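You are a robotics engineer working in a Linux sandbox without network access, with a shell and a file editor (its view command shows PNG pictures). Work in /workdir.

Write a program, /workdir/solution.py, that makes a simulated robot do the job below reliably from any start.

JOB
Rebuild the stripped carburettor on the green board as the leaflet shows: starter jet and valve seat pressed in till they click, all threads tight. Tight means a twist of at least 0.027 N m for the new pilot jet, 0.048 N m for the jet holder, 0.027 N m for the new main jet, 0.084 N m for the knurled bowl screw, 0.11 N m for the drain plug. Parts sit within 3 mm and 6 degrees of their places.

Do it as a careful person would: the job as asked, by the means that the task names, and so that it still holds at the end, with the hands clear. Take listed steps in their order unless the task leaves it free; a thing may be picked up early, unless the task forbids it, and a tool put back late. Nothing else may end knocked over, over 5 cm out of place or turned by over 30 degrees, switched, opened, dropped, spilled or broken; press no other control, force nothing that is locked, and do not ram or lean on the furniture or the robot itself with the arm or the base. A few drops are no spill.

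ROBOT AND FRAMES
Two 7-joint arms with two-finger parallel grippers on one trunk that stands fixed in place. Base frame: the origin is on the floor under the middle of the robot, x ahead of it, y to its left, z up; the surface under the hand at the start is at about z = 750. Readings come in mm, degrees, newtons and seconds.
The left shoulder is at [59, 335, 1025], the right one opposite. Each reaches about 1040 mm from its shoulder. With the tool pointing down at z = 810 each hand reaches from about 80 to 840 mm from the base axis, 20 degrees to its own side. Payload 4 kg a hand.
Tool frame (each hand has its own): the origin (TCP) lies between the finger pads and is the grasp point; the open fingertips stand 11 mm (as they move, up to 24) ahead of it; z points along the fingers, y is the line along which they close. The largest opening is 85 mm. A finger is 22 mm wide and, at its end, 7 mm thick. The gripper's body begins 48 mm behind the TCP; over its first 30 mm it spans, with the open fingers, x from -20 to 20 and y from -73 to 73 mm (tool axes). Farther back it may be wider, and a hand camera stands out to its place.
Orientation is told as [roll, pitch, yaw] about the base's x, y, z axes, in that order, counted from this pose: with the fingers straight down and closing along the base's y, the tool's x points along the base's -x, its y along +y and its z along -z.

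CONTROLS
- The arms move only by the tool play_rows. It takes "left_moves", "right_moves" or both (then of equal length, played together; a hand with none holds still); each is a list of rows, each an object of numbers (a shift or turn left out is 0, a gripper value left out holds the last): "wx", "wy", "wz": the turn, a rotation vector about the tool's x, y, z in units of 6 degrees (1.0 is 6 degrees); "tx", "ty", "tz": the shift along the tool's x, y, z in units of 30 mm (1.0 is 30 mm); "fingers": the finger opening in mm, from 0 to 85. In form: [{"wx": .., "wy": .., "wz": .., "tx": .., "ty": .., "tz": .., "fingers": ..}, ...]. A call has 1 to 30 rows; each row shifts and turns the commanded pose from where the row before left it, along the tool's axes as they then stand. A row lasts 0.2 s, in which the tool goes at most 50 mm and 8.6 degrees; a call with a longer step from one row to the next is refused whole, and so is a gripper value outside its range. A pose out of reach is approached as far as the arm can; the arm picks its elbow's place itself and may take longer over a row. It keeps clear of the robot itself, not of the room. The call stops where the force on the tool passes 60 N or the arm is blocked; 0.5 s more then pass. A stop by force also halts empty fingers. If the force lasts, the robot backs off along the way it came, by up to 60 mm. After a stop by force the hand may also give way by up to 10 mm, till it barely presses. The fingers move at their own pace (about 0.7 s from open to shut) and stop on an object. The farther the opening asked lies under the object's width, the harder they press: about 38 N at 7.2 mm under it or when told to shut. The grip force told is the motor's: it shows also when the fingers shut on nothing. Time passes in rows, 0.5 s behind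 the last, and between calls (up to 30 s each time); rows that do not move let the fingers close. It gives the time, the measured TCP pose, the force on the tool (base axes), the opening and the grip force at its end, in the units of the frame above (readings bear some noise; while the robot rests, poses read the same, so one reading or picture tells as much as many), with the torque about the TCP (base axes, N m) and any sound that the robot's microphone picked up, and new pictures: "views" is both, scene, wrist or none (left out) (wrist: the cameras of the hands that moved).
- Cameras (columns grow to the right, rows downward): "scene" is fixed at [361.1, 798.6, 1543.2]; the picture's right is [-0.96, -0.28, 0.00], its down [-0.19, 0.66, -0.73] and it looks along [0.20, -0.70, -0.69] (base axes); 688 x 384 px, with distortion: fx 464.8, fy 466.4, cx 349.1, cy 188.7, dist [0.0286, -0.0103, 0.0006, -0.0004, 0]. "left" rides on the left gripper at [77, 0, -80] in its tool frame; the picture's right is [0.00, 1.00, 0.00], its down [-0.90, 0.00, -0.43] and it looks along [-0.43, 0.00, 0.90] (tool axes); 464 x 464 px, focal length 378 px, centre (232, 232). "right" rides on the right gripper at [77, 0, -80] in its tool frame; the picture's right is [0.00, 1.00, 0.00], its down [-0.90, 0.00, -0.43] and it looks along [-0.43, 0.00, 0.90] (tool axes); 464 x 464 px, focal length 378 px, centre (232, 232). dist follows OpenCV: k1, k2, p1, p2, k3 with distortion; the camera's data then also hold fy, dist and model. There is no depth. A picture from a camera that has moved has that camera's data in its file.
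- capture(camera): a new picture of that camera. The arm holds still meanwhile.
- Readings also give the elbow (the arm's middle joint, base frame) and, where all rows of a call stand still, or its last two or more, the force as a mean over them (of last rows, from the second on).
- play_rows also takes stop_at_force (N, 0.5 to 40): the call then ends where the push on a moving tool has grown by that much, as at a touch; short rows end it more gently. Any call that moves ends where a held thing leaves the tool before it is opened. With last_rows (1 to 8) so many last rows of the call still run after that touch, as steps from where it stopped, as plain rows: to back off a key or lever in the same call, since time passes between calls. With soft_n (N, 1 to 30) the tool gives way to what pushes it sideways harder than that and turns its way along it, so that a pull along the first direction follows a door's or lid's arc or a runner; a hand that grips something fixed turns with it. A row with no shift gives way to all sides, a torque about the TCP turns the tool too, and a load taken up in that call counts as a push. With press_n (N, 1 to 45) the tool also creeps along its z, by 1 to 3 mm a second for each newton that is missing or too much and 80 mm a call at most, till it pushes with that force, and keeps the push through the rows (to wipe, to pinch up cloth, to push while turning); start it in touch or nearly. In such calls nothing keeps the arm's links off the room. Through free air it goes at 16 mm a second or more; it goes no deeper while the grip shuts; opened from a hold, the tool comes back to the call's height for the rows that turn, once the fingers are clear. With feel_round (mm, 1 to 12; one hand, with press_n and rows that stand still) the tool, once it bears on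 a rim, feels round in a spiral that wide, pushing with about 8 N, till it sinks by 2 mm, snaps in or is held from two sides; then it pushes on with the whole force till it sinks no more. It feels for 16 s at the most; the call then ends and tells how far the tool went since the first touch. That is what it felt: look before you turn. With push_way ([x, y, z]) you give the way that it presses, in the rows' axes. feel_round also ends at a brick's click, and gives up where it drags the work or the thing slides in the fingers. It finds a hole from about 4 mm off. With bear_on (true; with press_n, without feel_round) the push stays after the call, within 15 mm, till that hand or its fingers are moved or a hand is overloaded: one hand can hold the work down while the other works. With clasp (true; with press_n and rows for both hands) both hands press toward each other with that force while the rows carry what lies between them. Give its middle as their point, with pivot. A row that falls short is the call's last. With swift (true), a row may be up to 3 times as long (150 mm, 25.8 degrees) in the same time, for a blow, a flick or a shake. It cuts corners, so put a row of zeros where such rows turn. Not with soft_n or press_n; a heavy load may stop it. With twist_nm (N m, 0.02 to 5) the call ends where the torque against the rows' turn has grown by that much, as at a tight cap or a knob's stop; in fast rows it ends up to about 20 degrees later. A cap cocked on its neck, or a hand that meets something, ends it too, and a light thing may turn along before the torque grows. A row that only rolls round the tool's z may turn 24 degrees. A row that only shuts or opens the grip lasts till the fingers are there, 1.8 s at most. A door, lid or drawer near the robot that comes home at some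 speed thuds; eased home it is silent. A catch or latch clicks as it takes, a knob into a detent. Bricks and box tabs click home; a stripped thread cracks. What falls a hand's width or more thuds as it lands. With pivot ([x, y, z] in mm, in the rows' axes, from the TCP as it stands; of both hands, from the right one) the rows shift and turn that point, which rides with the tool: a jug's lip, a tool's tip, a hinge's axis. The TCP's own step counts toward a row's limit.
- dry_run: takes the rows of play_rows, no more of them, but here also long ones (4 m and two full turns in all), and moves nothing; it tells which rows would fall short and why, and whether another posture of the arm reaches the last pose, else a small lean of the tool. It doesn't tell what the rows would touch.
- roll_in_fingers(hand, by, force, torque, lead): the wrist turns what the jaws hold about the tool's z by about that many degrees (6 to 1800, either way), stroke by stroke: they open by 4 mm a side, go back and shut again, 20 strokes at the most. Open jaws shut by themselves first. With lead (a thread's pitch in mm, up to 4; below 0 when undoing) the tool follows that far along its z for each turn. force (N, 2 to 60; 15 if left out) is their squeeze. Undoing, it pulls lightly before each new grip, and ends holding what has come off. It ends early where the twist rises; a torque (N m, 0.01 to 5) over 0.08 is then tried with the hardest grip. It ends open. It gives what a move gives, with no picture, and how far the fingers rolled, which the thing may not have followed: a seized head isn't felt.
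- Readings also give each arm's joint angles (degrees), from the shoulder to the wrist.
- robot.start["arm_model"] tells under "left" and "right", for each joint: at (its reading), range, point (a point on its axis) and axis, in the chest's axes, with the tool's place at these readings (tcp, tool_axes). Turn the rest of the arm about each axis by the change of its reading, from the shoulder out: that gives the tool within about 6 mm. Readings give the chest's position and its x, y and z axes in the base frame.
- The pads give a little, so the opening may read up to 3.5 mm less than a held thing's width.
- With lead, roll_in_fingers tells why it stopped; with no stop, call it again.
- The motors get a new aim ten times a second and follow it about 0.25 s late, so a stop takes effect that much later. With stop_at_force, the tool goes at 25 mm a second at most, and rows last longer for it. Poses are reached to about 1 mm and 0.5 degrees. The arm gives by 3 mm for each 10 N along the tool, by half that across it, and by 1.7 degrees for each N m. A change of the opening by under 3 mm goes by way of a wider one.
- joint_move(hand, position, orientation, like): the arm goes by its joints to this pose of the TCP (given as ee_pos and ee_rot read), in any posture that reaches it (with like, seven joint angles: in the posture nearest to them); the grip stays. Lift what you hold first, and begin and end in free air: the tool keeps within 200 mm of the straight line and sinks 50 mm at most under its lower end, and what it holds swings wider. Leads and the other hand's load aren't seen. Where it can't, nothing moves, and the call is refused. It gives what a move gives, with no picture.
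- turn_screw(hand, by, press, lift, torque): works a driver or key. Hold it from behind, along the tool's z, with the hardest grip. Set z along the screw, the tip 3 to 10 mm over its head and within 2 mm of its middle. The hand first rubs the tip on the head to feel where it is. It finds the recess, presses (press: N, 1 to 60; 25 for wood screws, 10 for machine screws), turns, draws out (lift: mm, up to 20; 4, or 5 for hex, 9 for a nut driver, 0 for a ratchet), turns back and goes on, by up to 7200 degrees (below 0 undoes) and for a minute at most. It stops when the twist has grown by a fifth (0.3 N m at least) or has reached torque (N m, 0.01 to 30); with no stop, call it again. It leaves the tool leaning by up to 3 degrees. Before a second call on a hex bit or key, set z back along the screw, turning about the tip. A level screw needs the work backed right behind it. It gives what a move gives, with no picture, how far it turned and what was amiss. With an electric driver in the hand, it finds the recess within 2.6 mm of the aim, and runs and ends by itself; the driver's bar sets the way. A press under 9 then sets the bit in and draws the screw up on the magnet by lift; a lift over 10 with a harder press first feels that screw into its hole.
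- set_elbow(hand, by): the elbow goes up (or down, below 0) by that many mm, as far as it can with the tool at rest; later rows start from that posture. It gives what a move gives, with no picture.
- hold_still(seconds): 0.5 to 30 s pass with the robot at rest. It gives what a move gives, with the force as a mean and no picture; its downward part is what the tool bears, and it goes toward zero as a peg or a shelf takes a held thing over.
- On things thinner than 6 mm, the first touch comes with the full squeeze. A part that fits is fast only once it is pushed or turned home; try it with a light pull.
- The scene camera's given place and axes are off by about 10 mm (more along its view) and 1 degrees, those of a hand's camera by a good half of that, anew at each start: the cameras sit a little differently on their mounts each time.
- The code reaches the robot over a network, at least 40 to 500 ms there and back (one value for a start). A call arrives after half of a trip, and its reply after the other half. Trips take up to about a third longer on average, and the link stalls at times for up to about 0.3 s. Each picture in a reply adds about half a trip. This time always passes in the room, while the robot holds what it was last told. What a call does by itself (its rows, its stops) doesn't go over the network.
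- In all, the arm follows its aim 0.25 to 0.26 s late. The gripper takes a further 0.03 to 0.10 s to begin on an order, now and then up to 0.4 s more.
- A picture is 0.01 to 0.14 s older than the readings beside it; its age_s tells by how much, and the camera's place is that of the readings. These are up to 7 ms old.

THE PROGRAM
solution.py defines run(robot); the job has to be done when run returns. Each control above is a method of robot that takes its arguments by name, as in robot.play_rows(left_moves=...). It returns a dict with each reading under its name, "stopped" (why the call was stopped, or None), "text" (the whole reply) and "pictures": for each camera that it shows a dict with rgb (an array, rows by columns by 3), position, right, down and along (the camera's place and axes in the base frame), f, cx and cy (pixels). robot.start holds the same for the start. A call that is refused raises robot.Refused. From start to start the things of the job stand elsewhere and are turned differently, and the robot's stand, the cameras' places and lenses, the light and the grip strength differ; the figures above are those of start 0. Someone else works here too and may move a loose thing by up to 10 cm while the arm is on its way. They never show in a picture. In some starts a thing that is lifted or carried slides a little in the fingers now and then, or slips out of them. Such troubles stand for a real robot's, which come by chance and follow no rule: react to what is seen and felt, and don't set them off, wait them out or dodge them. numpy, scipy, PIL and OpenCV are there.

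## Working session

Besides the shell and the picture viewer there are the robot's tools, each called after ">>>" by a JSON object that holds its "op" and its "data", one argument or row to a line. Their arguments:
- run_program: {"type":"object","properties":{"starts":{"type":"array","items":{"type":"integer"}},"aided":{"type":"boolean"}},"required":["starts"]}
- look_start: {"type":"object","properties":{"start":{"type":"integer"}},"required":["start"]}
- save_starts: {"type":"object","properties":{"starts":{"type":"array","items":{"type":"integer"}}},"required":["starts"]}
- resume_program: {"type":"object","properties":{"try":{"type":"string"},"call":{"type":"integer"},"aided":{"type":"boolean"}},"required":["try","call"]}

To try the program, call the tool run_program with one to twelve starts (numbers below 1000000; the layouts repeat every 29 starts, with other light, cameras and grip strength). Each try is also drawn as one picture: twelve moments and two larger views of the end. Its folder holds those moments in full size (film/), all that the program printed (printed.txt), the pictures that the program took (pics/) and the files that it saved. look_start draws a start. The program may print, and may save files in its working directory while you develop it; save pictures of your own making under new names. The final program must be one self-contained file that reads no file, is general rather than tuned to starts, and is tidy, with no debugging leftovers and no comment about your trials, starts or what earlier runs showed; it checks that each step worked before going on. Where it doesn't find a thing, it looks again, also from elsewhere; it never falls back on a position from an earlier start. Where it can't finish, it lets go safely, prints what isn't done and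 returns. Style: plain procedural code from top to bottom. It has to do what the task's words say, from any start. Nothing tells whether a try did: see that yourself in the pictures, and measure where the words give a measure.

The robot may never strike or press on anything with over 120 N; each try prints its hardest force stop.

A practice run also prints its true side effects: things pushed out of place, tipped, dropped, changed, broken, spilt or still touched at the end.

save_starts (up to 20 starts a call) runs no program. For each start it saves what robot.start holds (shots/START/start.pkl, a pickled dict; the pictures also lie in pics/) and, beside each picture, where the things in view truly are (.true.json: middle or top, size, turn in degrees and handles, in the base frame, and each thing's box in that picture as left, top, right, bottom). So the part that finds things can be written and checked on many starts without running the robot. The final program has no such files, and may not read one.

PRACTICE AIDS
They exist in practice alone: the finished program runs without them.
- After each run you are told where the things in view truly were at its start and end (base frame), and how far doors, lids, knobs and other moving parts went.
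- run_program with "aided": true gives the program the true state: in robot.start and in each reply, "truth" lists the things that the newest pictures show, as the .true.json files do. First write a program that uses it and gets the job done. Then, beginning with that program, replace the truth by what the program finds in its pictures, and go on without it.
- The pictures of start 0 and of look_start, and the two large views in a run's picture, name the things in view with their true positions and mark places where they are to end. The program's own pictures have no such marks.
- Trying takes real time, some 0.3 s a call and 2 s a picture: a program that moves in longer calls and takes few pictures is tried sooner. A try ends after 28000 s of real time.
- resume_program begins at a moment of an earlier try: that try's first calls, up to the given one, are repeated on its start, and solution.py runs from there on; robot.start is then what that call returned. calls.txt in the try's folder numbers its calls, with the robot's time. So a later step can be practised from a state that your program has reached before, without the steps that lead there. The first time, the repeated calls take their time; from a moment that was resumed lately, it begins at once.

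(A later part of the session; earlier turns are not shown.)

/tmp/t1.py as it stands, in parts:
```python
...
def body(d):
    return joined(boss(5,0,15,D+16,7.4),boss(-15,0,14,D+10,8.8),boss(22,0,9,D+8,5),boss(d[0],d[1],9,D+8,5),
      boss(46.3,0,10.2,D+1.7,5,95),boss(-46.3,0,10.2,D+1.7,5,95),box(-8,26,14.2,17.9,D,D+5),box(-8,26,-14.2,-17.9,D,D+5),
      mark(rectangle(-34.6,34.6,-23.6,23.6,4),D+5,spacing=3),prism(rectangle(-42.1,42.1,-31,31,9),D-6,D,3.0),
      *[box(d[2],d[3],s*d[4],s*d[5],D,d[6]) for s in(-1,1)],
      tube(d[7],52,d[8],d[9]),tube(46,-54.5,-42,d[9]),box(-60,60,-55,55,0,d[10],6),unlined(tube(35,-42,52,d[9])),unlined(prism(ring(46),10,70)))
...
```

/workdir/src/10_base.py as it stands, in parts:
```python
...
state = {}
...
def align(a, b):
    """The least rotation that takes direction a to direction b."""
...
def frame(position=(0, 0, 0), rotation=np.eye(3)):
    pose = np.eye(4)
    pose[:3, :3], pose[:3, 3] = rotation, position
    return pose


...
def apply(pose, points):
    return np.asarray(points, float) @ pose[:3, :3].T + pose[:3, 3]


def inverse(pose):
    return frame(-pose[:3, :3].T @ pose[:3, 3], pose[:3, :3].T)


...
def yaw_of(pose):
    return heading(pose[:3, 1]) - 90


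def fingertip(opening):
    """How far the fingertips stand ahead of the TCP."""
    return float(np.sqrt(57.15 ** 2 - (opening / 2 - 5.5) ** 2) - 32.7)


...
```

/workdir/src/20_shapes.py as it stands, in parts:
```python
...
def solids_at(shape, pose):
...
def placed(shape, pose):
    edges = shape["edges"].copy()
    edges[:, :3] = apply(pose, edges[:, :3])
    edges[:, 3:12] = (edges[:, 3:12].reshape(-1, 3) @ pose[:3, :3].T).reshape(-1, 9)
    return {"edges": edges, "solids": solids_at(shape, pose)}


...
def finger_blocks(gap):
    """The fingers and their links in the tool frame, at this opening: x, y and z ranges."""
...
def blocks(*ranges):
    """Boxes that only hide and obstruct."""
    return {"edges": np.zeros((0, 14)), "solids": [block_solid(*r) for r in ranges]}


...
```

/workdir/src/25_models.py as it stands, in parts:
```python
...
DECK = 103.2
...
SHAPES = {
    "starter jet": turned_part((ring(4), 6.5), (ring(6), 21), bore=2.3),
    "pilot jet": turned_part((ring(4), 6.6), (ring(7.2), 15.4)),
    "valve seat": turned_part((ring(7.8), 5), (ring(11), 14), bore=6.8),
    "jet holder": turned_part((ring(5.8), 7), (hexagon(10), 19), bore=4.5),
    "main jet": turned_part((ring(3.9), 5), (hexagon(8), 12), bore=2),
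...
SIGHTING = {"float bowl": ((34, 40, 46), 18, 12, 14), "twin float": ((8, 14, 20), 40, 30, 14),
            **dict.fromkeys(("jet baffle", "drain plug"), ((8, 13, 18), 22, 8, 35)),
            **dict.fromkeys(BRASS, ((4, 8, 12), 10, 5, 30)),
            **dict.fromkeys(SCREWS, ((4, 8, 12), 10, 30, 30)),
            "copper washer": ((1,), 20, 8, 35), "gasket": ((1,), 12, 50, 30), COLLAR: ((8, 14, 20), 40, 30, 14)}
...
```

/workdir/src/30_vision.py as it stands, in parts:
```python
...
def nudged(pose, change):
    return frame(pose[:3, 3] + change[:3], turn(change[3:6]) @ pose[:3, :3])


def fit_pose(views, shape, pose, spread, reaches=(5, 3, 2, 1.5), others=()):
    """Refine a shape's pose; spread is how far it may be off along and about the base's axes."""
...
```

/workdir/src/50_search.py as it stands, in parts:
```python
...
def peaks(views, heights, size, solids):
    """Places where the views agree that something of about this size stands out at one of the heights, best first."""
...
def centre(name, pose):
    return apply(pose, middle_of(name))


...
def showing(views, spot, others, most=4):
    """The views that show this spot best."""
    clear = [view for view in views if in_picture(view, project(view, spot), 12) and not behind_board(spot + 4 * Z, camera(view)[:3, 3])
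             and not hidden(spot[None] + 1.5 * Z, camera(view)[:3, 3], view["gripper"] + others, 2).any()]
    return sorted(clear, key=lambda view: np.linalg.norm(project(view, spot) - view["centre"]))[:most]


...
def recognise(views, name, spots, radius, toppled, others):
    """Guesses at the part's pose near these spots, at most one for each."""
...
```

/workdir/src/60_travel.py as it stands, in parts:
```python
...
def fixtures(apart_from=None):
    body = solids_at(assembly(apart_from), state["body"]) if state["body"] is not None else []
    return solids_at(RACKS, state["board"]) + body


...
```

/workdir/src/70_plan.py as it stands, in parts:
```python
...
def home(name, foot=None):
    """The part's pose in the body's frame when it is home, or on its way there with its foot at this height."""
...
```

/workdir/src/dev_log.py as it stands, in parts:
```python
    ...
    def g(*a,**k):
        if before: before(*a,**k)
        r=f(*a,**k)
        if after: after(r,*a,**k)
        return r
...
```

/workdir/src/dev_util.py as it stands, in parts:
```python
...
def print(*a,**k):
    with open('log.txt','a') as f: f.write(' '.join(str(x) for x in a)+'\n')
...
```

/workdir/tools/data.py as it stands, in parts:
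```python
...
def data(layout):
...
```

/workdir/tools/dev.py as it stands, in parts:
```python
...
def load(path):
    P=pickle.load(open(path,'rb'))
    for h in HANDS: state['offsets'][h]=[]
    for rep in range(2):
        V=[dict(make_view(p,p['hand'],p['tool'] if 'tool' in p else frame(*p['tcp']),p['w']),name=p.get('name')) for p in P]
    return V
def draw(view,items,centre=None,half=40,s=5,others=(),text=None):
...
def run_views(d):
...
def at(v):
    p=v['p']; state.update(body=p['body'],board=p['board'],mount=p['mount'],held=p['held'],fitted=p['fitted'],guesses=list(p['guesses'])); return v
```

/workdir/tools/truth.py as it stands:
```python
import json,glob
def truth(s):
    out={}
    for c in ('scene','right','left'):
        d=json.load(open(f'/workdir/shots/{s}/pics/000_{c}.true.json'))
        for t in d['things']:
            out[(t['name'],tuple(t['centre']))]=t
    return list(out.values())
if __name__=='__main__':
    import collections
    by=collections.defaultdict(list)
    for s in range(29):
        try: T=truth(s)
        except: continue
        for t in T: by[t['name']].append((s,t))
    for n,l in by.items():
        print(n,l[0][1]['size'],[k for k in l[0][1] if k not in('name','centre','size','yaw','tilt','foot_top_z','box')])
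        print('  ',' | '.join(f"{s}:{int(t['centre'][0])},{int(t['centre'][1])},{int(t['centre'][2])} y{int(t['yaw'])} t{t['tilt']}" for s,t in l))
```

View /tmp/a.png

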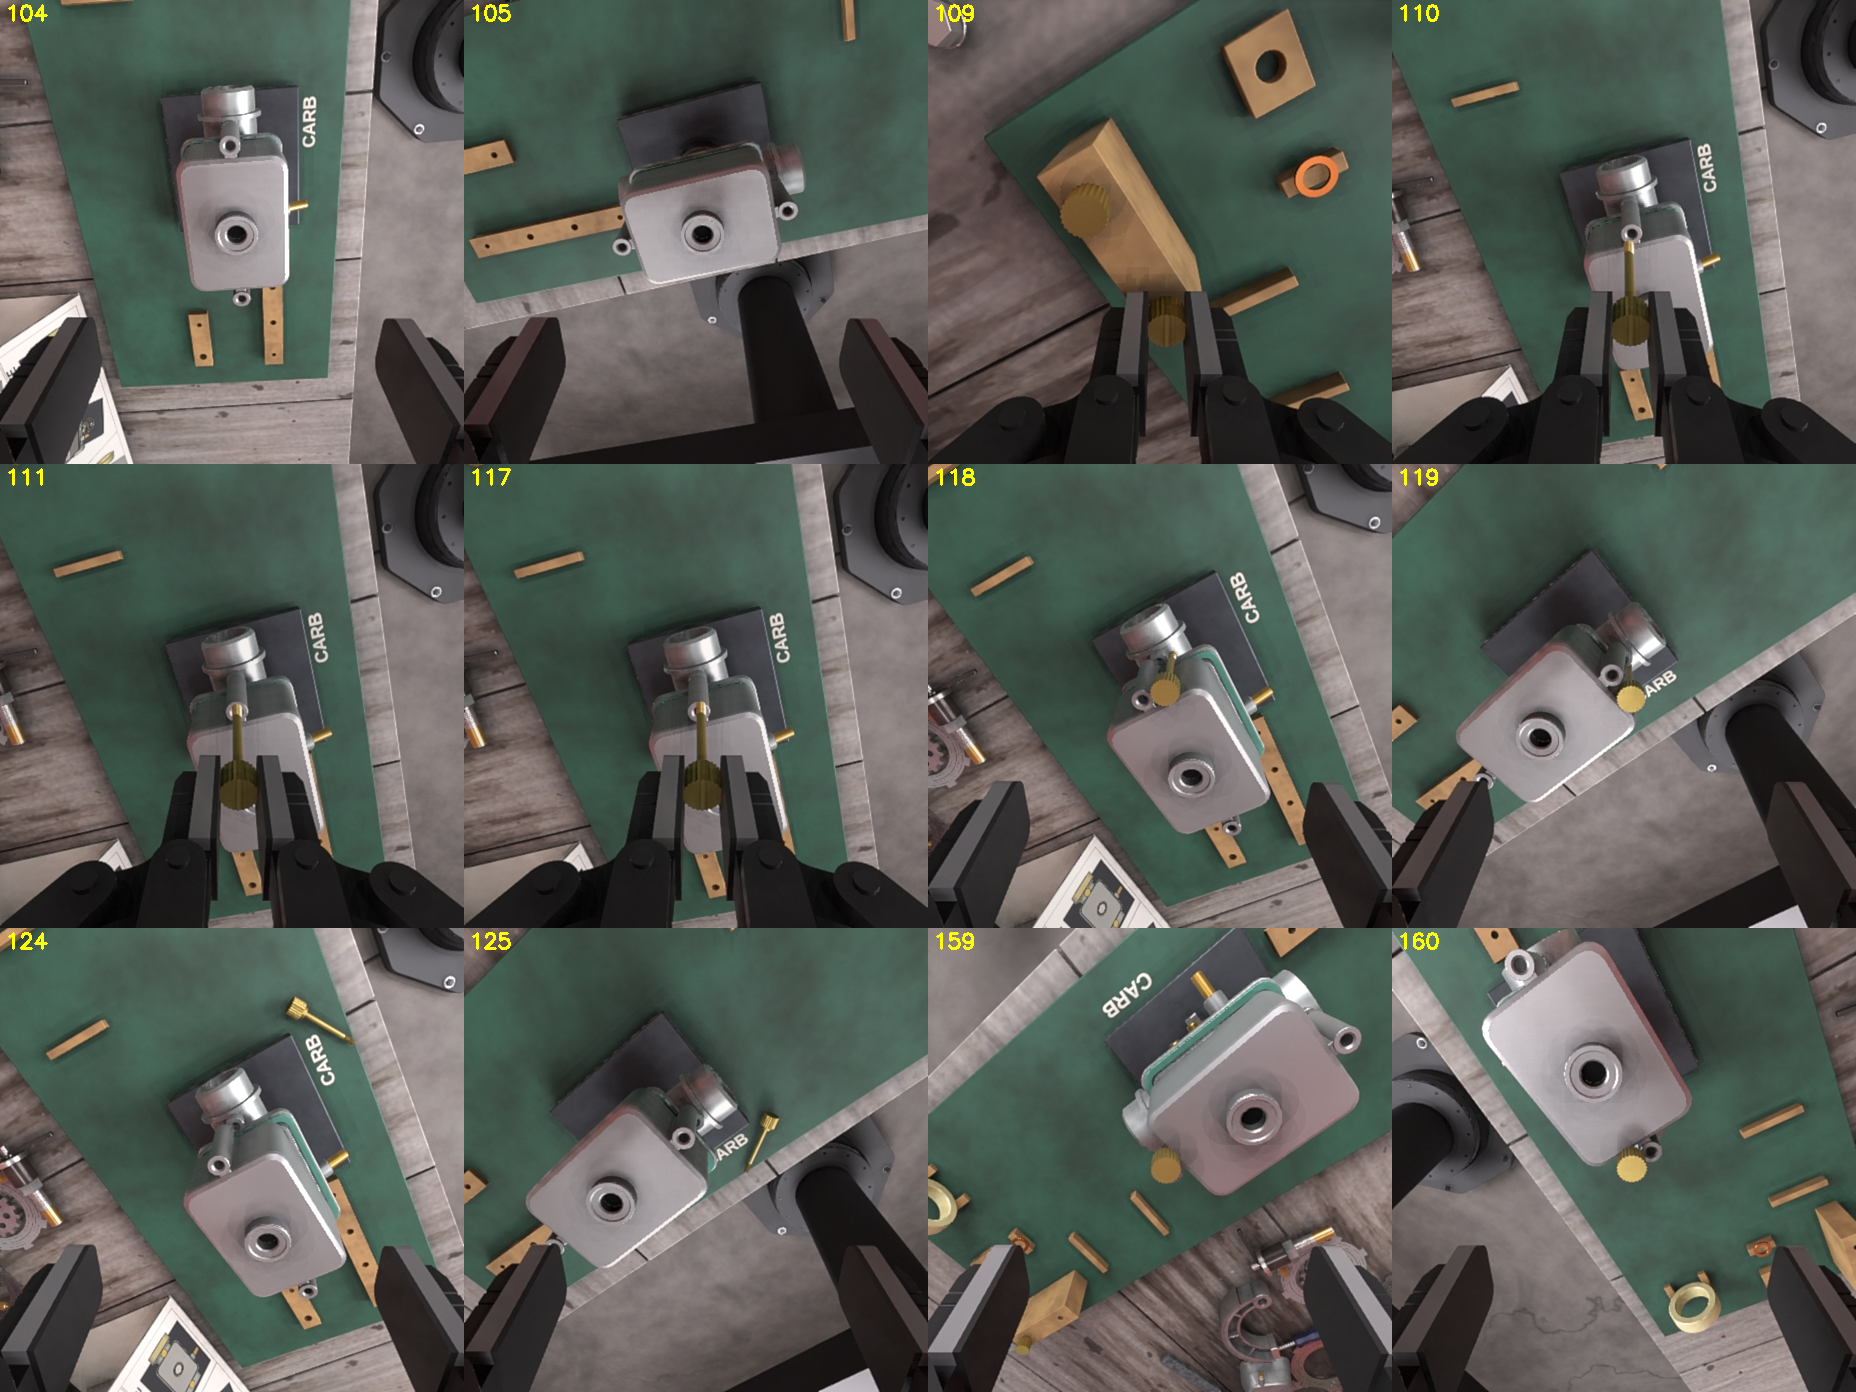

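```bash
cd /workdir; export OMP_NUM_THREADS=1 OPENBLAS_NUM_THREADS=1; cat > /tmp/p2.py <<'E'
import pickle
for s,n in ((492,195),):
    D=pickle.load(open(f'/workdir/runs/037_start{s}/data.pkl','rb')); D['pics']=D['pics'][:n]; pickle.dump(D,open(f'/workdir/runs/037_start{s}/data.pkl','wb'))
E
python3 /tmp/p2.py; cat > /tmp/p3.py <<'E'
exec(open('/workdir/tools/dev.py').read())
V=run_views(492); rows=[[],[]]
for i in range(110,118):
    v=at(V[i]); h=V.P[i+1]['held'] or V.P[i]['held']; body=V.P[i+1]['body']
    pose=v['tool']@h['grip']; c=(body@home('first screw',41))[:3,3]
    rows[0].append(draw(v,[],centre=c,half=19,s=6,text=str(i)))
    rows[1].append(draw(v,[(SHAPES['first screw'],pose),(SHAPES['float bowl'],body@state['fitted']['float bowl'])],centre=c,half=19,s=6))
    print(i,'tool in body',(inverse(body)@v['tool'])[:3,3],(inverse(body)@v['tool'])[:3,0],'foot',(inverse(body)@pose)[:3,3]-DECK*Z,h['grip'][:3,3],h['grip'][:3,2])
print(state['fitted']['float bowl'][:3,3],yaw_of(state['fitted']['float bowl']),home('first screw')[:3,3],state['mount'])
cv2.imwrite('/tmp/a.png',np.vstack([np.hstack(r) for r in rows]))
E
python3 /tmp/p3.py; awk '$2>985 && $2<1062' runs/037_start492/joints.txt | cut -c1-210 | sed 's/\[[^]]*,[^]]*,[^]]*,[^]]*\]//' ; for s in 483 484 485 486 487 488 489 490 491 511; do echo $s; W=200 ./lg $s | awk '/TAKE (first|second) screw/{p=1} /strokes/{p=0} p' | grep -E "grip #|advance" | cut -c1-90; done
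```

```text
110 tool in body [ 45.57   2.11 237.11] [ 0.97 -0.25  0.05] foot [45.89  1.61 59.25] [-3.4   0.02 74.59] [ 0.05  0.   -1.  ]
111 tool in body [ 47.05  -0.8  224.92] [ 0.96 -0.26  0.05] foot [46.27 -0.13 47.43] [-4.75  0.04 74.14] [ 0.08  0.   -1.  ]
112 tool in body [ 46.04   0.07 224.42] [ 0.96 -0.26  0.07] foot [46.8  -0.25 46.89] [-4.56  0.   74.19] [ 0.07  0.   -1.  ]
113 tool in body [ 44.67   0.09 223.66] [ 0.96 -0.26  0.07] foot [45.27 -0.23 46.11] [-4.78  0.03 74.2 ] [ 0.08  0.   -1.  ]
114 tool in body [ 45.08   0.54 224.39] [ 0.96 -0.27  0.08] foot [45.93 -0.22 46.84] [-4.81  0.03 74.21] [ 0.08  0.   -1.  ]
115 tool in body [ 46.34   0.09 225.56] [ 0.96 -0.26  0.08] foot [47.78 -0.49 48.05] [-4.23  0.04 74.21] [ 0.07  0.   -1.  ]
116 tool in body [ 46.35  -0.52 224.18] [ 0.96 -0.26  0.07] foot [47.32 -0.82 46.6 ] [-3.93  0.02 74.28] [ 0.06  0.   -1.  ]
117 tool in body [ 45.78  -0.75 224.14] [ 0.96 -0.26  0.06] foot [46.24 -1.06 46.55] [-3.93  0.02 74.28] [ 0.06  0.   -1.  ]
[  0.15  -0.45 105.7 ] -0.17373448685174253 [46.55 -0.59 98.8 ] {'left': array([ 3.34, -7.28, -3.42, -0.2 , -0.17, -0.17]), 'right': array([-2.83, -2.7 ,  0.03,  0.04,  0.25, -0.37])}
right 986.0 [711.2, -216.6, 864.5] [0.6, 0.0, 58.6]  24.8 [-0.6, -0.6, 0.4] [0.03, 0.02, -0.04]
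right 986.8 [710.6, -218.1, 863.6] [0.4, -0.5, 58.0]  24.8 [0.2, 0.4, -0.2] [0.02, 0.05, 0.02]
right 990.0 [709.9, -217.5, 838.9] [0.4, -0.4, 58.1]  24.8 [-0.3, 0.3, 0.8] [0.0, -0.01, 0.01]
right 990.8 [710.6, -217.0, 838.9] [-0.1, -0.2, 58.6]  24.8 [0.5, -0.4, 0.1] [-0.02, 0.0, -0.02]
right 991.7 [710.2, -217.3, 838.6] [-0.1, -0.2, 58.6]  24.8 [0.1, -0.1, -0.1] [-0.02, 0.01, 0.01]
right 992.9 [710.4, -217.4, 838.4] [0.6, 0.0, 58.6]  12.8 [0.1, -0.2, -0.5] [0.01, 0.01, -0.01]
right 994.0 [709.4, -218.7, 897.7] [0.0, -0.3, 58.0]  12.8 [-0.1, -0.1, -0.3] [0.07, -0.03, -0.02]
right 995.2 [709.2, -219.4, 1014.8] [-0.6, -0.9, 58.1]  12.8 [0.4, 0.0, -1.3] [-0.04, 0.04, 0.02]
right 997.4 [604.2, -8.2, 999.2] [0.1, 2.9, 74.2]  12.8 [-0.3, 0.5, -0.6] [0.01, 0.03, -0.03]
right 998.4 [601.3, -8.9, 984.3] [-0.3, 3.3, 73.7]  12.8 [-0.1, 0.1, -0.4] [-0.01, -0.03, 0.02]
right 999.2 [601.8, -8.7, 983.3] [-0.2, 2.6, 73.7]  12.8 [-0.5, -0.2, 0.0] [0.0, 0.0, 0.02]
right 999.9 [601.9, -8.2, 984.9] [0.1, 2.9, 73.7]  12.8 [1.5, -0.2, 0.2] [-0.02, 0.01, 0.01]
right 1000.7 [602.0, -8.0, 984.5] [0.1, 3.0, 73.7]  12.8 [-0.3, -1.1, -0.2] [-0.03, -0.02, 0.0]
right 1001.9 [601.6, -8.1, 981.4] [0.2, 3.0, 73.7]  12.8 [0.0, 0.1, 1.4] [0.02, 0.07, 0.02]
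right 1002.7 [601.4, -9.8, 987.1] [-0.5, 3.0, 73.7]  12.8 [0.7, 0.2, -0.3] [0.03, 0.0, 0.0]
right 1003.6 [601.7, -7.7, 984.2] [-0.1, 4.2, 73.7]  12.8 [0.4, -1.0, -0.9] [0.02, -0.01, 0.01]
right 1004.3 [601.6, -7.9, 984.5] [-0.1, 4.1, 73.7]  12.8 [-0.4, -0.4, 0.2] [-0.01, 0.03, 0.02]
right 1005.1 [602.6, -9.1, 984.2] [0.2, 4.5, 73.2]  12.8 [0.6, -0.3, 0.5] [0.01, 0.0, -0.04]
right 1005.8 [602.5, -8.9, 984.0] [0.2, 4.5, 73.2]  12.8 [0.4, 0.7, -0.4] [-0.04, 0.01, 0.01]
right 1006.9 [602.9, -7.4, 981.5] [0.2, 4.5, 73.2]  12.8 [-0.7, 0.2, 0.8] [-0.02, 0.03, 0.01]
right 1007.7 [602.3, -9.0, 986.8] [-0.1, 4.1, 73.7]  12.8 [0.2, 0.8, 0.4] [0.02, 0.01, 0.01]
right 1008.6 [601.7, -7.8, 983.8] [-0.1, 4.2, 73.7]  12.8 [-0.8, 0.6, 0.1] [-0.03, -0.02, 0.0]
right 1009.4 [602.3, -8.7, 983.8] [-0.1, 4.1, 73.7]  12.8 [-1.4, 0.3, -0.7] [-0.02, -0.02, -0.01]
right 1010.4 [602.0, -9.1, 981.6] [-0.1, 4.2, 73.7]  12.8 [0.1, 0.4, -0.4] [0.0, 0.02, -0.03]
right 1011.2 [602.3, -7.6, 985.9] [-0.1, 4.2, 73.7]  12.8 [-0.5, 0.3, -0.2] [-0.02, 0.0, 0.02]
right 1012.1 [602.1, -9.1, 985.3] [-0.1, 4.1, 73.2]  12.8 [0.5, 0.1, -0.7] [0.0, 0.0, 0.01]
right 1012.9 [601.6, -8.3, 983.1] [-0.2, 4.9, 73.7]  12.8 [-0.6, 0.0, -0.2] [0.0, 0.05, 0.01]
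right 1013.6 [601.5, -8.1, 984.5] [-0.1, 4.1, 73.7]  12.8 [-0.8, 0.1, 0.1] [0.03, 0.01, 0.02]
right 1014.4 [602.1, -9.2, 984.2] [-0.1, 4.2, 73.7]  12.8 [-1.0, 0.5, -0.7] [0.0, -0.03, 0.0]
right 1015.7 [601.5, -8.7, 981.7] [-0.1, 4.2, 73.7]  12.8 [-0.5, -0.7, 0.9] [-0.03, 0.04, 0.02]
right 1016.4 [602.6, -8.1, 986.7] [0.1, 4.4, 73.3]  12.8 [-0.1, 0.3, 0.9] [0.01, -0.02, 0.0]
right 1017.3 [601.8, -8.6, 982.9] [-0.1, 4.1, 73.9]  12.8 [-0.2, 0.6, 0.7] [0.01, -0.03, -0.01]
right 1018.1 [602.2, -9.7, 984.4] [-0.2, 4.9, 73.3]  12.8 [0.2, 0.1, -0.5] [-0.01, -0.03, 0.02]
right 1018.8 [602.0, -8.8, 985.2] [-0.1, 4.3, 73.8]  12.8 [1.3, -0.1, 0.1] [0.01, 0.01, 0.03]
right 1019.6 [602.1, -8.9, 983.4] [-0.1, 4.4, 73.7]  12.8 [-0.5, 0.0, 0.4] [-0.02, 0.02, -0.01]
right 1020.9 [601.9, -9.1, 980.9] [-0.1, 4.5, 73.7]  12.8 [0.3, -0.2, 0.1] [-0.01, 0.01, -0.05]
right 1021.6 [602.1, -9.6, 988.2] [-0.1, 4.4, 73.7]  12.8 [-0.1, -0.3, -0.2] [0.04, -0.02, -0.01]
right 1022.5 [602.7, -8.4, 983.1] [0.0, 3.7, 73.3]  12.8 [0.3, 0.6, -0.2] [-0.01, 0.01, 0.01]
right 1023.3 [602.4, -7.8, 983.0] [0.0, 3.7, 73.8]  12.8 [-0.4, -0.3, 0.2] [-0.01, 0.01, -0.01]
right 1024.0 [603.2, -9.1, 984.9] [-0.1, 3.7, 73.2]  12.8 [-0.2, -0.3, 0.1] [0.01, -0.04, 0.01]
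right 1024.8 [602.2, -9.6, 983.7] [0.0, 3.7, 73.3]  12.8 [-0.6, -0.1, 0.2] [-0.01, 0.02, 0.01]
right 1026.0 [602.8, -8.6, 981.4] [-0.2, 3.7, 73.5]  12.8 [0.2, 0.8, 0.6] [-0.03, 0.01, 0.01]
right 1026.8 [601.9, -9.1, 986.7] [-0.2, 3.7, 73.5]  12.8 [-0.8, 0.0, -0.2] [0.02, -0.01, 0.0]
right 1027.7 [602.5, -7.0, 983.9] [0.2, 3.4, 73.5]  12.8 [0.2, 0.6, -0.1] [0.01, -0.02, 0.0]
right 1028.4 [601.0, -8.0, 984.6] [-0.2, 3.8, 73.5]  12.8 [-0.6, -0.3, -0.3] [-0.03, 0.0, 0.01]
right 1029.3 [601.6, -8.2, 983.7] [-0.1, 3.3, 73.5]  12.8 [0.0, 0.8, 0.2] [-0.02, -0.04, -0.01]
right 1030.4 [601.8, -8.3, 981.6] [-0.1, 3.4, 73.5]  12.8 [0.2, -0.1, 0.9] [-0.01, 0.01, 0.0]
right 1031.2 [601.6, -8.3, 986.4] [-0.1, 3.4, 73.5]  12.8 [0.1, 0.0, -0.1] [0.05, 0.01, 0.01]
right 1032.1 [600.9, -8.9, 984.2] [-0.1, 3.3, 73.5]  12.8 [0.6, 0.0, 0.4] [0.0, 0.02, -0.01]
right 1032.9 [601.2, -7.5, 983.1] [-0.5, 3.7, 74.0]  12.8 [-0.2, 0.5, -0.1] [0.02, -0.01, 0.01]
right 1033.6 [601.4, -9.0, 984.1] [-0.3, 3.5, 73.3]  12.8 [-0.7, 0.0, 0.1] [-0.01, 0.0, 0.02]
right 1034.4 [601.3, -8.9, 984.0] [-0.3, 3.5, 73.3]  12.8 [-0.1, 0.3, -0.2] [-0.02, -0.04, 0.02]
right 1037.3 [601.1, -8.6, 971.2] [-0.3, 3.5, 73.3]  12.8 [-1.2, 0.2, -0.3] [0.01, -0.02, -0.03]
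right 1038.4 [601.2, -8.7, 971.3] [-0.3, 3.5, 73.3]  23.6 [-0.5, -1.2, -0.5] [-0.01, 0.01, 0.01]
right 1039.2 [601.1, -8.5, 995.0] [-0.3, 3.5, 73.3]  23.6 [-0.5, 0.1, -1.6] [0.0, 0.0, 0.03]
right 1045.8 [601.4, -9.4, 966.0] [-0.5, -0.2, -40.3]  23.6 [0.2, -0.2, -0.1] [-0.01, -0.01, -0.01]
right 1047.6 [600.3, -9.9, 960.5] [0.1, 0.1, 8.8]  23.6 [0.3, 0.3, 1.0] [-0.03, -0.03, -0.04]
right 1048.3 [602.1, -9.1, 961.1] [0.1, 0.1, 8.8]  23.6 [0.0, 0.6, -0.3] [-0.04, 0.01, 0.0]
right 1049.1 [602.1, -9.5, 960.2] [0.3, -0.4, 8.3]  23.6 [0.1, 0.6, -0.4] [0.03, -0.01, -0.02]
right 1052.0 [602.2, -8.4, 941.6] [0.3, -0.4, 8.3]  23.6 [-0.3, 0.2, 0.1] [0.01, -0.02, 0.0]
right 1052.8 [601.0, -9.0, 940.4] [-0.3, -0.2, 8.7]  23.6 [-0.3, -0.8, -1.1] [-0.02, -0.05, 0.04]
right 1053.5 [601.3, -9.6, 940.7] [-0.2, -0.2, 8.6]  23.6 [0.9, 0.9, -0.5] [-0.01, -0.01, 0.01]
right 1054.3 [602.4, -9.2, 938.4] [-0.2, -0.2, 8.6]  23.6 [0.6, 0.5, -0.5] [0.01, 0.0, 0.0]
right 1055.0 [602.3, -8.9, 938.8] [0.3, 0.0, 8.6]  23.6 [-0.4, 0.4, -0.2] [0.03, 0.01, -0.02]
right 1055.8 [601.8, -10.1, 940.2] [0.3, -0.1, 8.6]  23.6 [0.1, 1.0, -0.9] [0.0, 0.0, -0.03]
483
1046.8 grip #103 d [-2.7 0.4 0.1] tilt 2.2 m 0.31 w 12.6 g 32 None
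1051.9 grip #104 d [1.3 -0.3 0.3] tilt 1.3 m 0.80 0.80 0.64 0.57 w 12.6 g 32 None
1057.6 advance False foot [45.7 -0.6 28.9] F [-0.3 0.9 -0.1]
1195.3 grip #110 d [-2.1 0.3 -0.2] tilt 1.7 m 0.31 w 12.9 g 32 None
1200.4 grip #111 d [1.3 0.2 0.7] tilt 1.5 m 0.72 0.73 0.74 0.59 w 12.9 g 32 None
1206.0 advance True foot [-47.8 -1.3 40.] F [-0.3 0. 0.]
1206.9 grip #112 d [-0.1 0.2 0.4] tilt 0.4 m 0.69 0.71 0.71 0.55 w 12.9 g 31 None
1213.4 advance False foot [-46.8 -0.8 30.2] F [-0.9 -0.2 2.9]
484
 963.9 grip #95 d [0. 0. 0.] tilt 0.0 m 0.18 w 12.3 g 40 None
 968.8 grip #96 d [-0.1 -0.2 0.2] tilt 0.2 m 0.72 0.73 0.58 0.58 w 12.3 g 40 None
 975.7 advance False foot [47.1 0.3 27.9] F [-0.1 0. -0.1]
1109.8 grip #102 d [0. 0. 0.] tilt 0.0 m 0.24 w 12.8 g 40 None
1115.8 grip #103 d [-0.1 -0.4 0.1] tilt 0.4 m 0.77 0.77 0.59 0.55 w 12.8 g 40 None
1122.6 advance False foot [-46.5 0.5 27.7] F [-0.1 0.7 -0.2]
485
1919.2 grip #341 d [0. 0. 0.] tilt 0.0 m 0.13 w 12.7 g 27 None
1924.1 grip #342 d [-1.3 0. 0.7] tilt 1.3 m 0.45 0.46 0.38 0.41 w 12.7 g 27 None
1930.4 advance False foot [46.4 1.7 27.6] F [-0.6 0.6 -1.4]
2059.5 grip #348 d [-1.5 1.4 -0.] tilt 1.9 m 0.30 w 12.6 g 27 None
2065.2 grip #349 d [0. -1.5 0.] tilt 1.2 m 0.52 0.51 0.42 0.36 w 12.6 g 27 None
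2071.4 advance False foot [-47.3 0.9 27.2] F [-0.8 -0.7 -0.5]
486
1377.6 grip #118 d [0. 0. 0.] tilt 0.0 m 0.24 w 12.6 g 36 None
1384.0 grip #119 d [0. -0.2 -0.2] tilt 0.2 m 0.76 0.77 0.61 0.57 w 12.6 g 36 None
1392.7 advance False foot [44.5 1.6 27.1] F [-0.1 -0.8 -0.1]
1557.9 grip #125 d [0. 0. 0.] tilt 0.0 m 0.25 w 12.5 g 36 None
1564.6 grip #126 d [-0.6 -0.2 -0.] tilt 0.6 m 0.65 0.61 0.53 0.54 w 12.5 g 36 None
1575.4 advance False foot [-47.7 -0. 26.3] F [1. 0.2 0.5]
487
1130.8 grip #114 d [0. 0. 0.] tilt 0.0 m 0.16 w 12.2 g 40 None
1136.3 grip #115 d [0.5 0.4 0.3] tilt 0.6 m 0.64 0.64 0.56 0.51 w 12.2 g 40 None
1144.1 advance False foot [46.8 -0.6 26.9] F [0.2 0.8 0.4]
1299.7 grip #121 d [-3.2 -0. -0.1] tilt 2.3 m 0.28 w 12.9 g 41 None
1304.8 grip #122 d [-0.5 -0.7 0.1] tilt 0.7 m 0.64 0.61 0.51 0.53 w 12.9 g 40 None
1310.9 advance True foot [-46.1 -1.2 40.4] F [-0.6 0.4 0.1]
1311.9 grip #123 d [1.5 -0.5 0.2] tilt 1.5 m 0.55 0.54 0.45 0.46 w 12.9 g 39 None
1318.4 advance True foot [-46.1 0. 39.2] F [-0.8 -0.5 0.4]
1319.5 grip #124 d [-0.8 -0.5 0.] tilt 0.8 m 0.57 0.54 0.44 0.48 w 12.9 g 40 None
1325.6 advance True foot [-46.1 -0.3 40.5] F [-1. -0.6 1.1]
1326.7 grip #125 d [1.5 -0.3 0.3] tilt 1.6 m 0.55 0.55 0.46 0.46 w 12.9 g 40 None
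1333.3 advance True foot [-46. -0.8 39.2] F [-0.4 0.1 0.2]
1334.3 grip #126 d [-0.4 -0.5 0.1] tilt 0.5 m 0.61 0.55 0.46 0.46 w 12.9 g 40 None
1341.3 advance True foot [-45.9 -0.7 40.8] F [0.2 -0.5 1.1]
1342.3 grip #127 d [2.3 -0.2 0.3] tilt 2.3 m 0.52 0.53 0.43 0.45 w 12.9 g 40 None
1349.9 advance False foot [-46.5 0.3 29.5] F [0.1 0. 4.1]
488
1085.8 grip #100 d [0. 0. 0.] tilt 0.0 m 0.25 w 12.4 g 27 None
1091.3 grip #101 d [-0.9 0.6 0.6] tilt 1.1 m 0.70 0.68 0.53 0.53 w 12.4 g 27 None
1098.5 advance False foot [46.4 -0. 27.3] F [-0.3 0.6 -0.7]
1249.1 grip #107 d [-2. -0.1 0.] tilt 1.3 m 0.29 w 12.9 g 27 None
1254.6 grip #108 d [-0.3 1.1 0.3] tilt 1.0 m 0.63 0.63 0.56 0.48 w 12.9 g 27 None
1260.5 advance True foot [-46.6 -0.5 41.3] F [-0.9 -0.2 0.4]
1261.5 grip #109 d [1.4 0.8 0.2] tilt 1.6 m 0.73 0.73 0.60 0.52 w 12.9 g 27 None
1268.7 advance False foot [-46.1 1.2 27.] F [0.6 -0.2 0.]
489
1487.4 grip #141 d [0. 0. 0.] tilt 0.0 m 0.21 w 12.4 g 23 None
1493.4 grip #142 d [1.7 -0.7 0.4] tilt 2.0 m 0.77 0.78 0.68 0.66 w 12.4 g 23 None
1502.2 advance False foot [46.6 0.4 27.1] F [-0.5 -0.4 -0.6]
1669.4 grip #148 d [-0.7 -0.8 -0.] tilt 1.0 m 0.37 w 12.3 g 23 None
1676.1 grip #149 d [1.1 0.8 0.4] tilt 1.4 m 0.74 0.76 0.77 0.63 w 12.3 g 23 None
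1683.4 advance True foot [-46.4 2. 30.8] F [0.1 0.2 -0.7]
490
1179.5 grip #104 d [0. 0. 0.] tilt 0.0 m 0.17 w 12.4 g 35 None
1185.0 grip #105 d [-1.2 0.5 0.4] tilt 1.4 m 0.56 0.58 0.41 0.42 w 12.4 g 35 None
1193.9 advance False foot [46.3 -0.4 26.8] F [0. -0.4 -0.3]
1358.5 grip #111 d [-2.4 0.2 -0.2] tilt 2.0 m 0.27 w 12.8 g 35 None
1364.8 grip #112 d [0.7 0. 0.4] tilt 0.8 m 0.63 0.64 0.63 0.56 w 12.8 g 35 None
1372.8 advance False foot [-46.7 -0.1 27.7] F [0.6 0.5 -0.2]
491
 958.8 grip #96 d [-3.1 0.2 -0.] tilt 2.3 m 0.27 w 12.4 g 44 None
 963.7 grip #97 d [-0.4 0.4 0.1] tilt 0.6 m 0.72 0.71 0.61 0.62 w 12.4 g 44 None
 969.1 advance True foot [46.1 0.8 41.3] F [-0.2 -0.6 0.6]
 970.0 grip #98 d [2. 0.3 0.2] tilt 2.1 m 0.70 0.71 0.61 0.58 w 12.4 g 43 None
 976.6 advance False foot [47.2 -0.3 27.2] F [0.5 -0.6 -0.7]
1115.5 grip #104 d [-2.3 -0.2 -0.3] tilt 1.9 m 0.27 w 13.3 g 44 None
1120.6 grip #105 d [0.8 0.9 0.6] tilt 1.1 m 0.68 0.71 0.72 0.53 w 13.0 g 44 None
1127.3 advance False foot [-45.5 -0.3 27.5] F [0.6 0.3 -0.3]
511
1113.3 grip #111 d [-2.8 0. -0.1] tilt 2.9 m 0.27 w 12.7 g 29 None
1118.6 grip #112 d [2.5 -0.2 -0.1] tilt 2.5 m 0.62 0.61 0.54 0.40 w 12.7 g 28 None
1126.0 advance False foot [45.8 -0.2 27.7] F [0.3 0.1 -0.4]
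1263.7 grip #118 d [-2.7 0.1 -0.1] tilt 2.9 m 0.26 w 12.6 g 28 None
1269.1 grip #119 d [1. -0.3 0.5] tilt 1.1 m 0.57 0.60 0.59 0.47 w 12.6 g 29 None
1276.7 advance True foot [-45.7 -2.3 30.7] F [0.4 -0.9 0.8]
```

View /tmp/a.png

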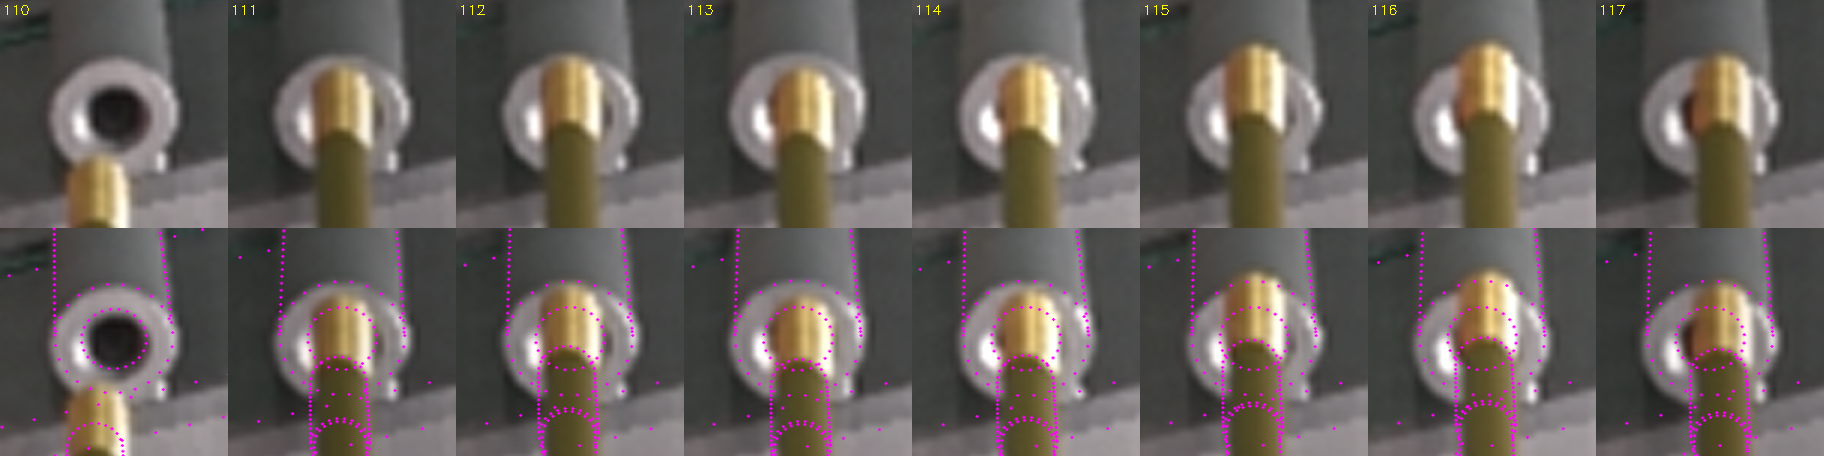

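```bash
cd /workdir; export OMP_NUM_THREADS=1 OPENBLAS_NUM_THREADS=1; cat > /tmp/p4.py <<'E'
exec(open('/workdir/tools/dev.py').read())
for s,ids in ((492,(110,111,114,165,158,188,217)),(487,(115,122,123,124)),(491,(97,98,105)),(485,(342,349)),(511,(112,119)),(483,(104,111))):
    V=run_views(s)
    for i in ids:
        view=at(V[i]); h=state['held']; name=h['name']
        nominal=inverse(h['pick'])@h['origin']; taken=h['taken']
        nominal=frame(nominal[:3,3],align(taken[:3,2],nominal[:3,2])@taken[:3,:3])
        local = dict(view, nominal=inverse(view["tool"]) @ view["nominal"], mount=None, gripper=solids_at(blocks(*finger_blocks(view["gap"])), np.eye(4)))
        pivot = frame(apply(inverse(nominal), (fingertip(view["gap"]) - 4) * Z)); shape=placed(SHAPES[name], inverse(pivot)); out=''
        for t in (0,-2.5,2.5,-5,5):
            st=nudged(nominal@pivot,np.array([0,0,0,0,t,0.]))
            p,m=fit_pose([local],shape,st,[.3,.5,.7,.4,2,.5],(4,3,2,1.5)); p=p@inverse(pivot)
            out+=' | %+.1f: x%+.1f z%+.1f m%.3f'%(t,*(p-nominal)[[0,2],3],m)
        print(s,i,out)
    del V
E
python3 /tmp/p4.py
```

```text
492 110  | +0.0: x+0.5 z+0.2 m0.644 | -2.5: x+0.2 z+0.2 m0.638 | +2.5: x+0.6 z+0.3 m0.645 | -5.0: x-5.2 z-0.5 m0.602 | +5.0: x+3.6 z+0.1 m0.557
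492 111  | +0.0: x+1.3 z+0.2 m0.645 | -2.5: x-1.4 z+0.1 m0.553 | +2.5: x+1.3 z+0.2 m0.643 | -5.0: x-4.6 z-0.7 m0.620 | +5.0: x+3.3 z+0.1 m0.567
492 114  | +0.0: x+1.2 z+0.2 m0.627 | -2.5: x-1.3 z+0.1 m0.550 | +2.5: x+1.3 z+0.2 m0.634 | -5.0: x-4.7 z-0.6 m0.633 | +5.0: x+3.3 z+0.1 m0.548
492 165  | +0.0: x-0.8 z-0.3 m0.648 | -2.5: x-0.8 z-0.3 m0.644 | +2.5: x+1.6 z+0.1 m0.578 | -5.0: x-4.4 z-1.2 m0.642 | +5.0: x+3.8 z+0.4 m0.501
492 158  | +0.0: x+1.0 z-0.0 m0.600 | -2.5: x-1.5 z+1.8 m0.609 | +2.5: x+1.1 z-0.2 m0.570 | -5.0: x-1.6 z+1.9 m0.604 | +5.0: x+1.6 z-0.6 m0.559
492 188  | +0.0: x+0.4 z+0.2 m0.658 | -2.5: x+0.4 z+0.1 m0.654 | +2.5: x+0.9 z+0.9 m0.666 | -5.0: x-1.5 z-2.4 m0.448 | +5.0: x+2.0 z+2.1 m0.657Traceback (most recent call last):
  File "/tmp/p4.py", line 5, in <module>
    view=at(V[i]); h=state['held']; name=h['name']
            ~^^^
  File "<string>", line 75, in __getitem__
IndexError: list index out of range
```

```bash
cd /workdir; export OMP_NUM_THREADS=1 OPENBLAS_NUM_THREADS=1; cat > /tmp/p5.py <<'E'
exec(open('/workdir/tools/dev.py').read())
V=run_views(485); c=np.array([492,-75,756.]); N='jet baffle'; ims=[]
for a,b in ((1,18),(105,120),(133,152),(161,166),(239,244),(304,309)):
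    vs=[v for v in V[a:b+1] if v['gap']>50]; at(V[b+1]); oth=fixtures()
    heights,size,radius,count=SIGHTING[N]
    sp=[s for s in peaks(vs,np.array(heights),size,oth) if -430 < apply(inverse(state["board"]), s)[1] < 450]
    d=[(i,(s-c).round()) for i,s in enumerate(sp) if np.linalg.norm((s-c)[:2])<30]
    print(a,len(sp),d,len(showing(vs,c,oth)),[(g['merit'],centre(N,g['pose'])) for g in recognise(vs,N,[sp[i] for i,_ in d],radius,0,oth)],apply(inverse(state['board']),c))
    if a in(105,161): ims+=[draw(v,[],centre=c,half=50,s=3,text=str(a)) for v in showing(vs,c,oth)]
while len(ims)%4: ims.append(0*ims[0])
cv2.imwrite('/tmp/a.png',np.vstack([np.hstack(ims[i:i+4]) for i in range(0,len(ims),4)]))
E
python3 /tmp/p5.py; W=200 ./lg 486 | awk '$1>770 && $1<860'; awk '$2>790 && $2<806' runs/037_start486/joints.txt | cut -c1-210; ls /tmp/set | wc -l
```

```text
1 89 [(12, array([ 0., -0.,  7.]))] 2 [(0.5744090633659008, array([492.03, -75.72, 756.54]))] [-148.1    15.42   -6.  ]
105 85 [(4, array([-1., -0.,  7.]))] 3 [(0.6769937428119448, array([492.42, -75.82, 756.54]))] [-148.1    15.42   -6.  ]
133 73 [(0, array([ 0., -0.,  7.]))] 4 [(0.7583434969172437, array([491.78, -74.92, 756.24]))] [-148.1    15.42   -6.  ]
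161 38 [(1, array([-1., -0.,  2.])), (25, array([ 2., 28.,  7.]))] 2 [(0.7174690181248017, array([491.69, -75.2 , 756.64]))] [-148.1    15.42   -6.  ]
239 37 [(1, array([-1., -0.,  2.])), (22, array([ 2., 28.,  7.]))] 2 [(0.7675761948173777, array([491.95, -75.15, 756.54]))] [-148.1    15.42   -6.  ]
304 37 [(1, array([-3., -0.,  2.])), (22, array([ 2., 28.,  7.]))] 2 [(0.7566291017691769, array([491.94, -74.96, 756.47]))] [-148.1    15.42   -6.  ]
 773.1 strokes True 230 274 301 300 300 300(0.04) 300 160!(0.01) 1!(0.00) total 2166
 778.7 body #53 d [-0.1 0.2 0.] -0.1 m 0.67 0.67
 778.7 seen #53 jet holder merit 0.73 miss [0. 0.2 -0.1] tilt 0.7 yaw 30 None
 788.0 inspect #55 main jet -> main jet 0.69 [500.2 304.9 755.9] | true None
 793.3 TAKE main jet left hover 0.69 cost 6.9 lean 0 u 200 grip [0. 0. 30.7] 
 803.4 PRINT Trouble with the main jet: the arm does not reach its goal.
 815.8 body #58 d [0.1 -0.3 -0.] -0.0 m 0.71 0.71
 823.1 inspect #60 main jet -> | true None
 841.3 survey (240, ([500.2, 304.9, 755.9])) 6
 841.3 search #66 (0,) main jet 0.45 [497.1 317.2 753.7] T91
 841.3 search #66 (10,) main jet 0.45 [497.1 317.2 753.7] T91
 851.1 inspect #68 main jet -> main jet 0.51 [497.5 316.7 753.7] T91 | true None
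 857.3 TAKE main jet left hover 0.59 cost 9.8 lean 61 u 85 grip [-4.4 -0. 29.9] -> relay [535.1 -99.8 766.]
left 790.9 [499.6, 303.4, 803.5] [0.0, -0.2, -164.0] [27.8, 40.6, 37.0, 107.1, -34.3, 44.2, 12.1] 15.5 [0.0, -0.5, 0.2] [-0.01, 0.0, -0.01]
left 792.1 [500.0, 305.3, 804.8] [0.0, -0.2, -164.1] [27.5, 40.4, 37.0, 107.0, -34.1, 44.3, 12.3] 15.5 [-0.4, 0.5, -0.2] [0.01, 0.0, -0.02]
left 793.3 [500.2, 305.0, 805.7] [0.0, -0.2, -164.1] [27.6, 40.3, 37.1, 106.9, -34.0, 44.4, 12.2] 15.5 [-0.3, 0.2, 0.2] [0.01, -0.03, 0.05]
left 797.8 [501.4, 305.7, 786.0] [0.2, 0.4, -164.0] [26.1, 42.1, 34.9, 108.0, -36.1, 40.9, 14.0] 15.5 [-0.5, 1.4, 5.1] [-0.04, -0.09, 0.0]
left 799.0 [501.8, 303.7, 785.4] [0.4, 0.5, -164.1] [26.1, 42.1, 34.6, 108.1, -36.3, 40.6, 14.0] 15.9 [0.0, -1.0, 14.7] [-0.09, -0.19, 0.06]
left 800.2 [502.5, 301.7, 784.7] [0.6, 0.4, -164.2] [26.0, 42.2, 34.3, 107.9, -36.4, 40.7, 14.1] 17.2 [1.3, -4.1, 21.7] [-0.19, -0.32, 0.0]
left 802.2 [501.9, 303.6, 785.1] [0.2, 0.6, -164.2] [26.2, 42.2, 34.6, 108.0, -36.2, 40.5, 13.9] 16.9 [1.7, -4.8, 28.0] [-0.31, -0.44, -0.12]
left 803.4 [500.9, 306.6, 785.5] [0.5, 0.3, -163.9] [25.4, 42.2, 34.5, 107.9, -36.2, 40.9, 14.2] 16.3 [1.4, -3.2, 39.2] [-0.43, -0.61, -0.06]
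327
```

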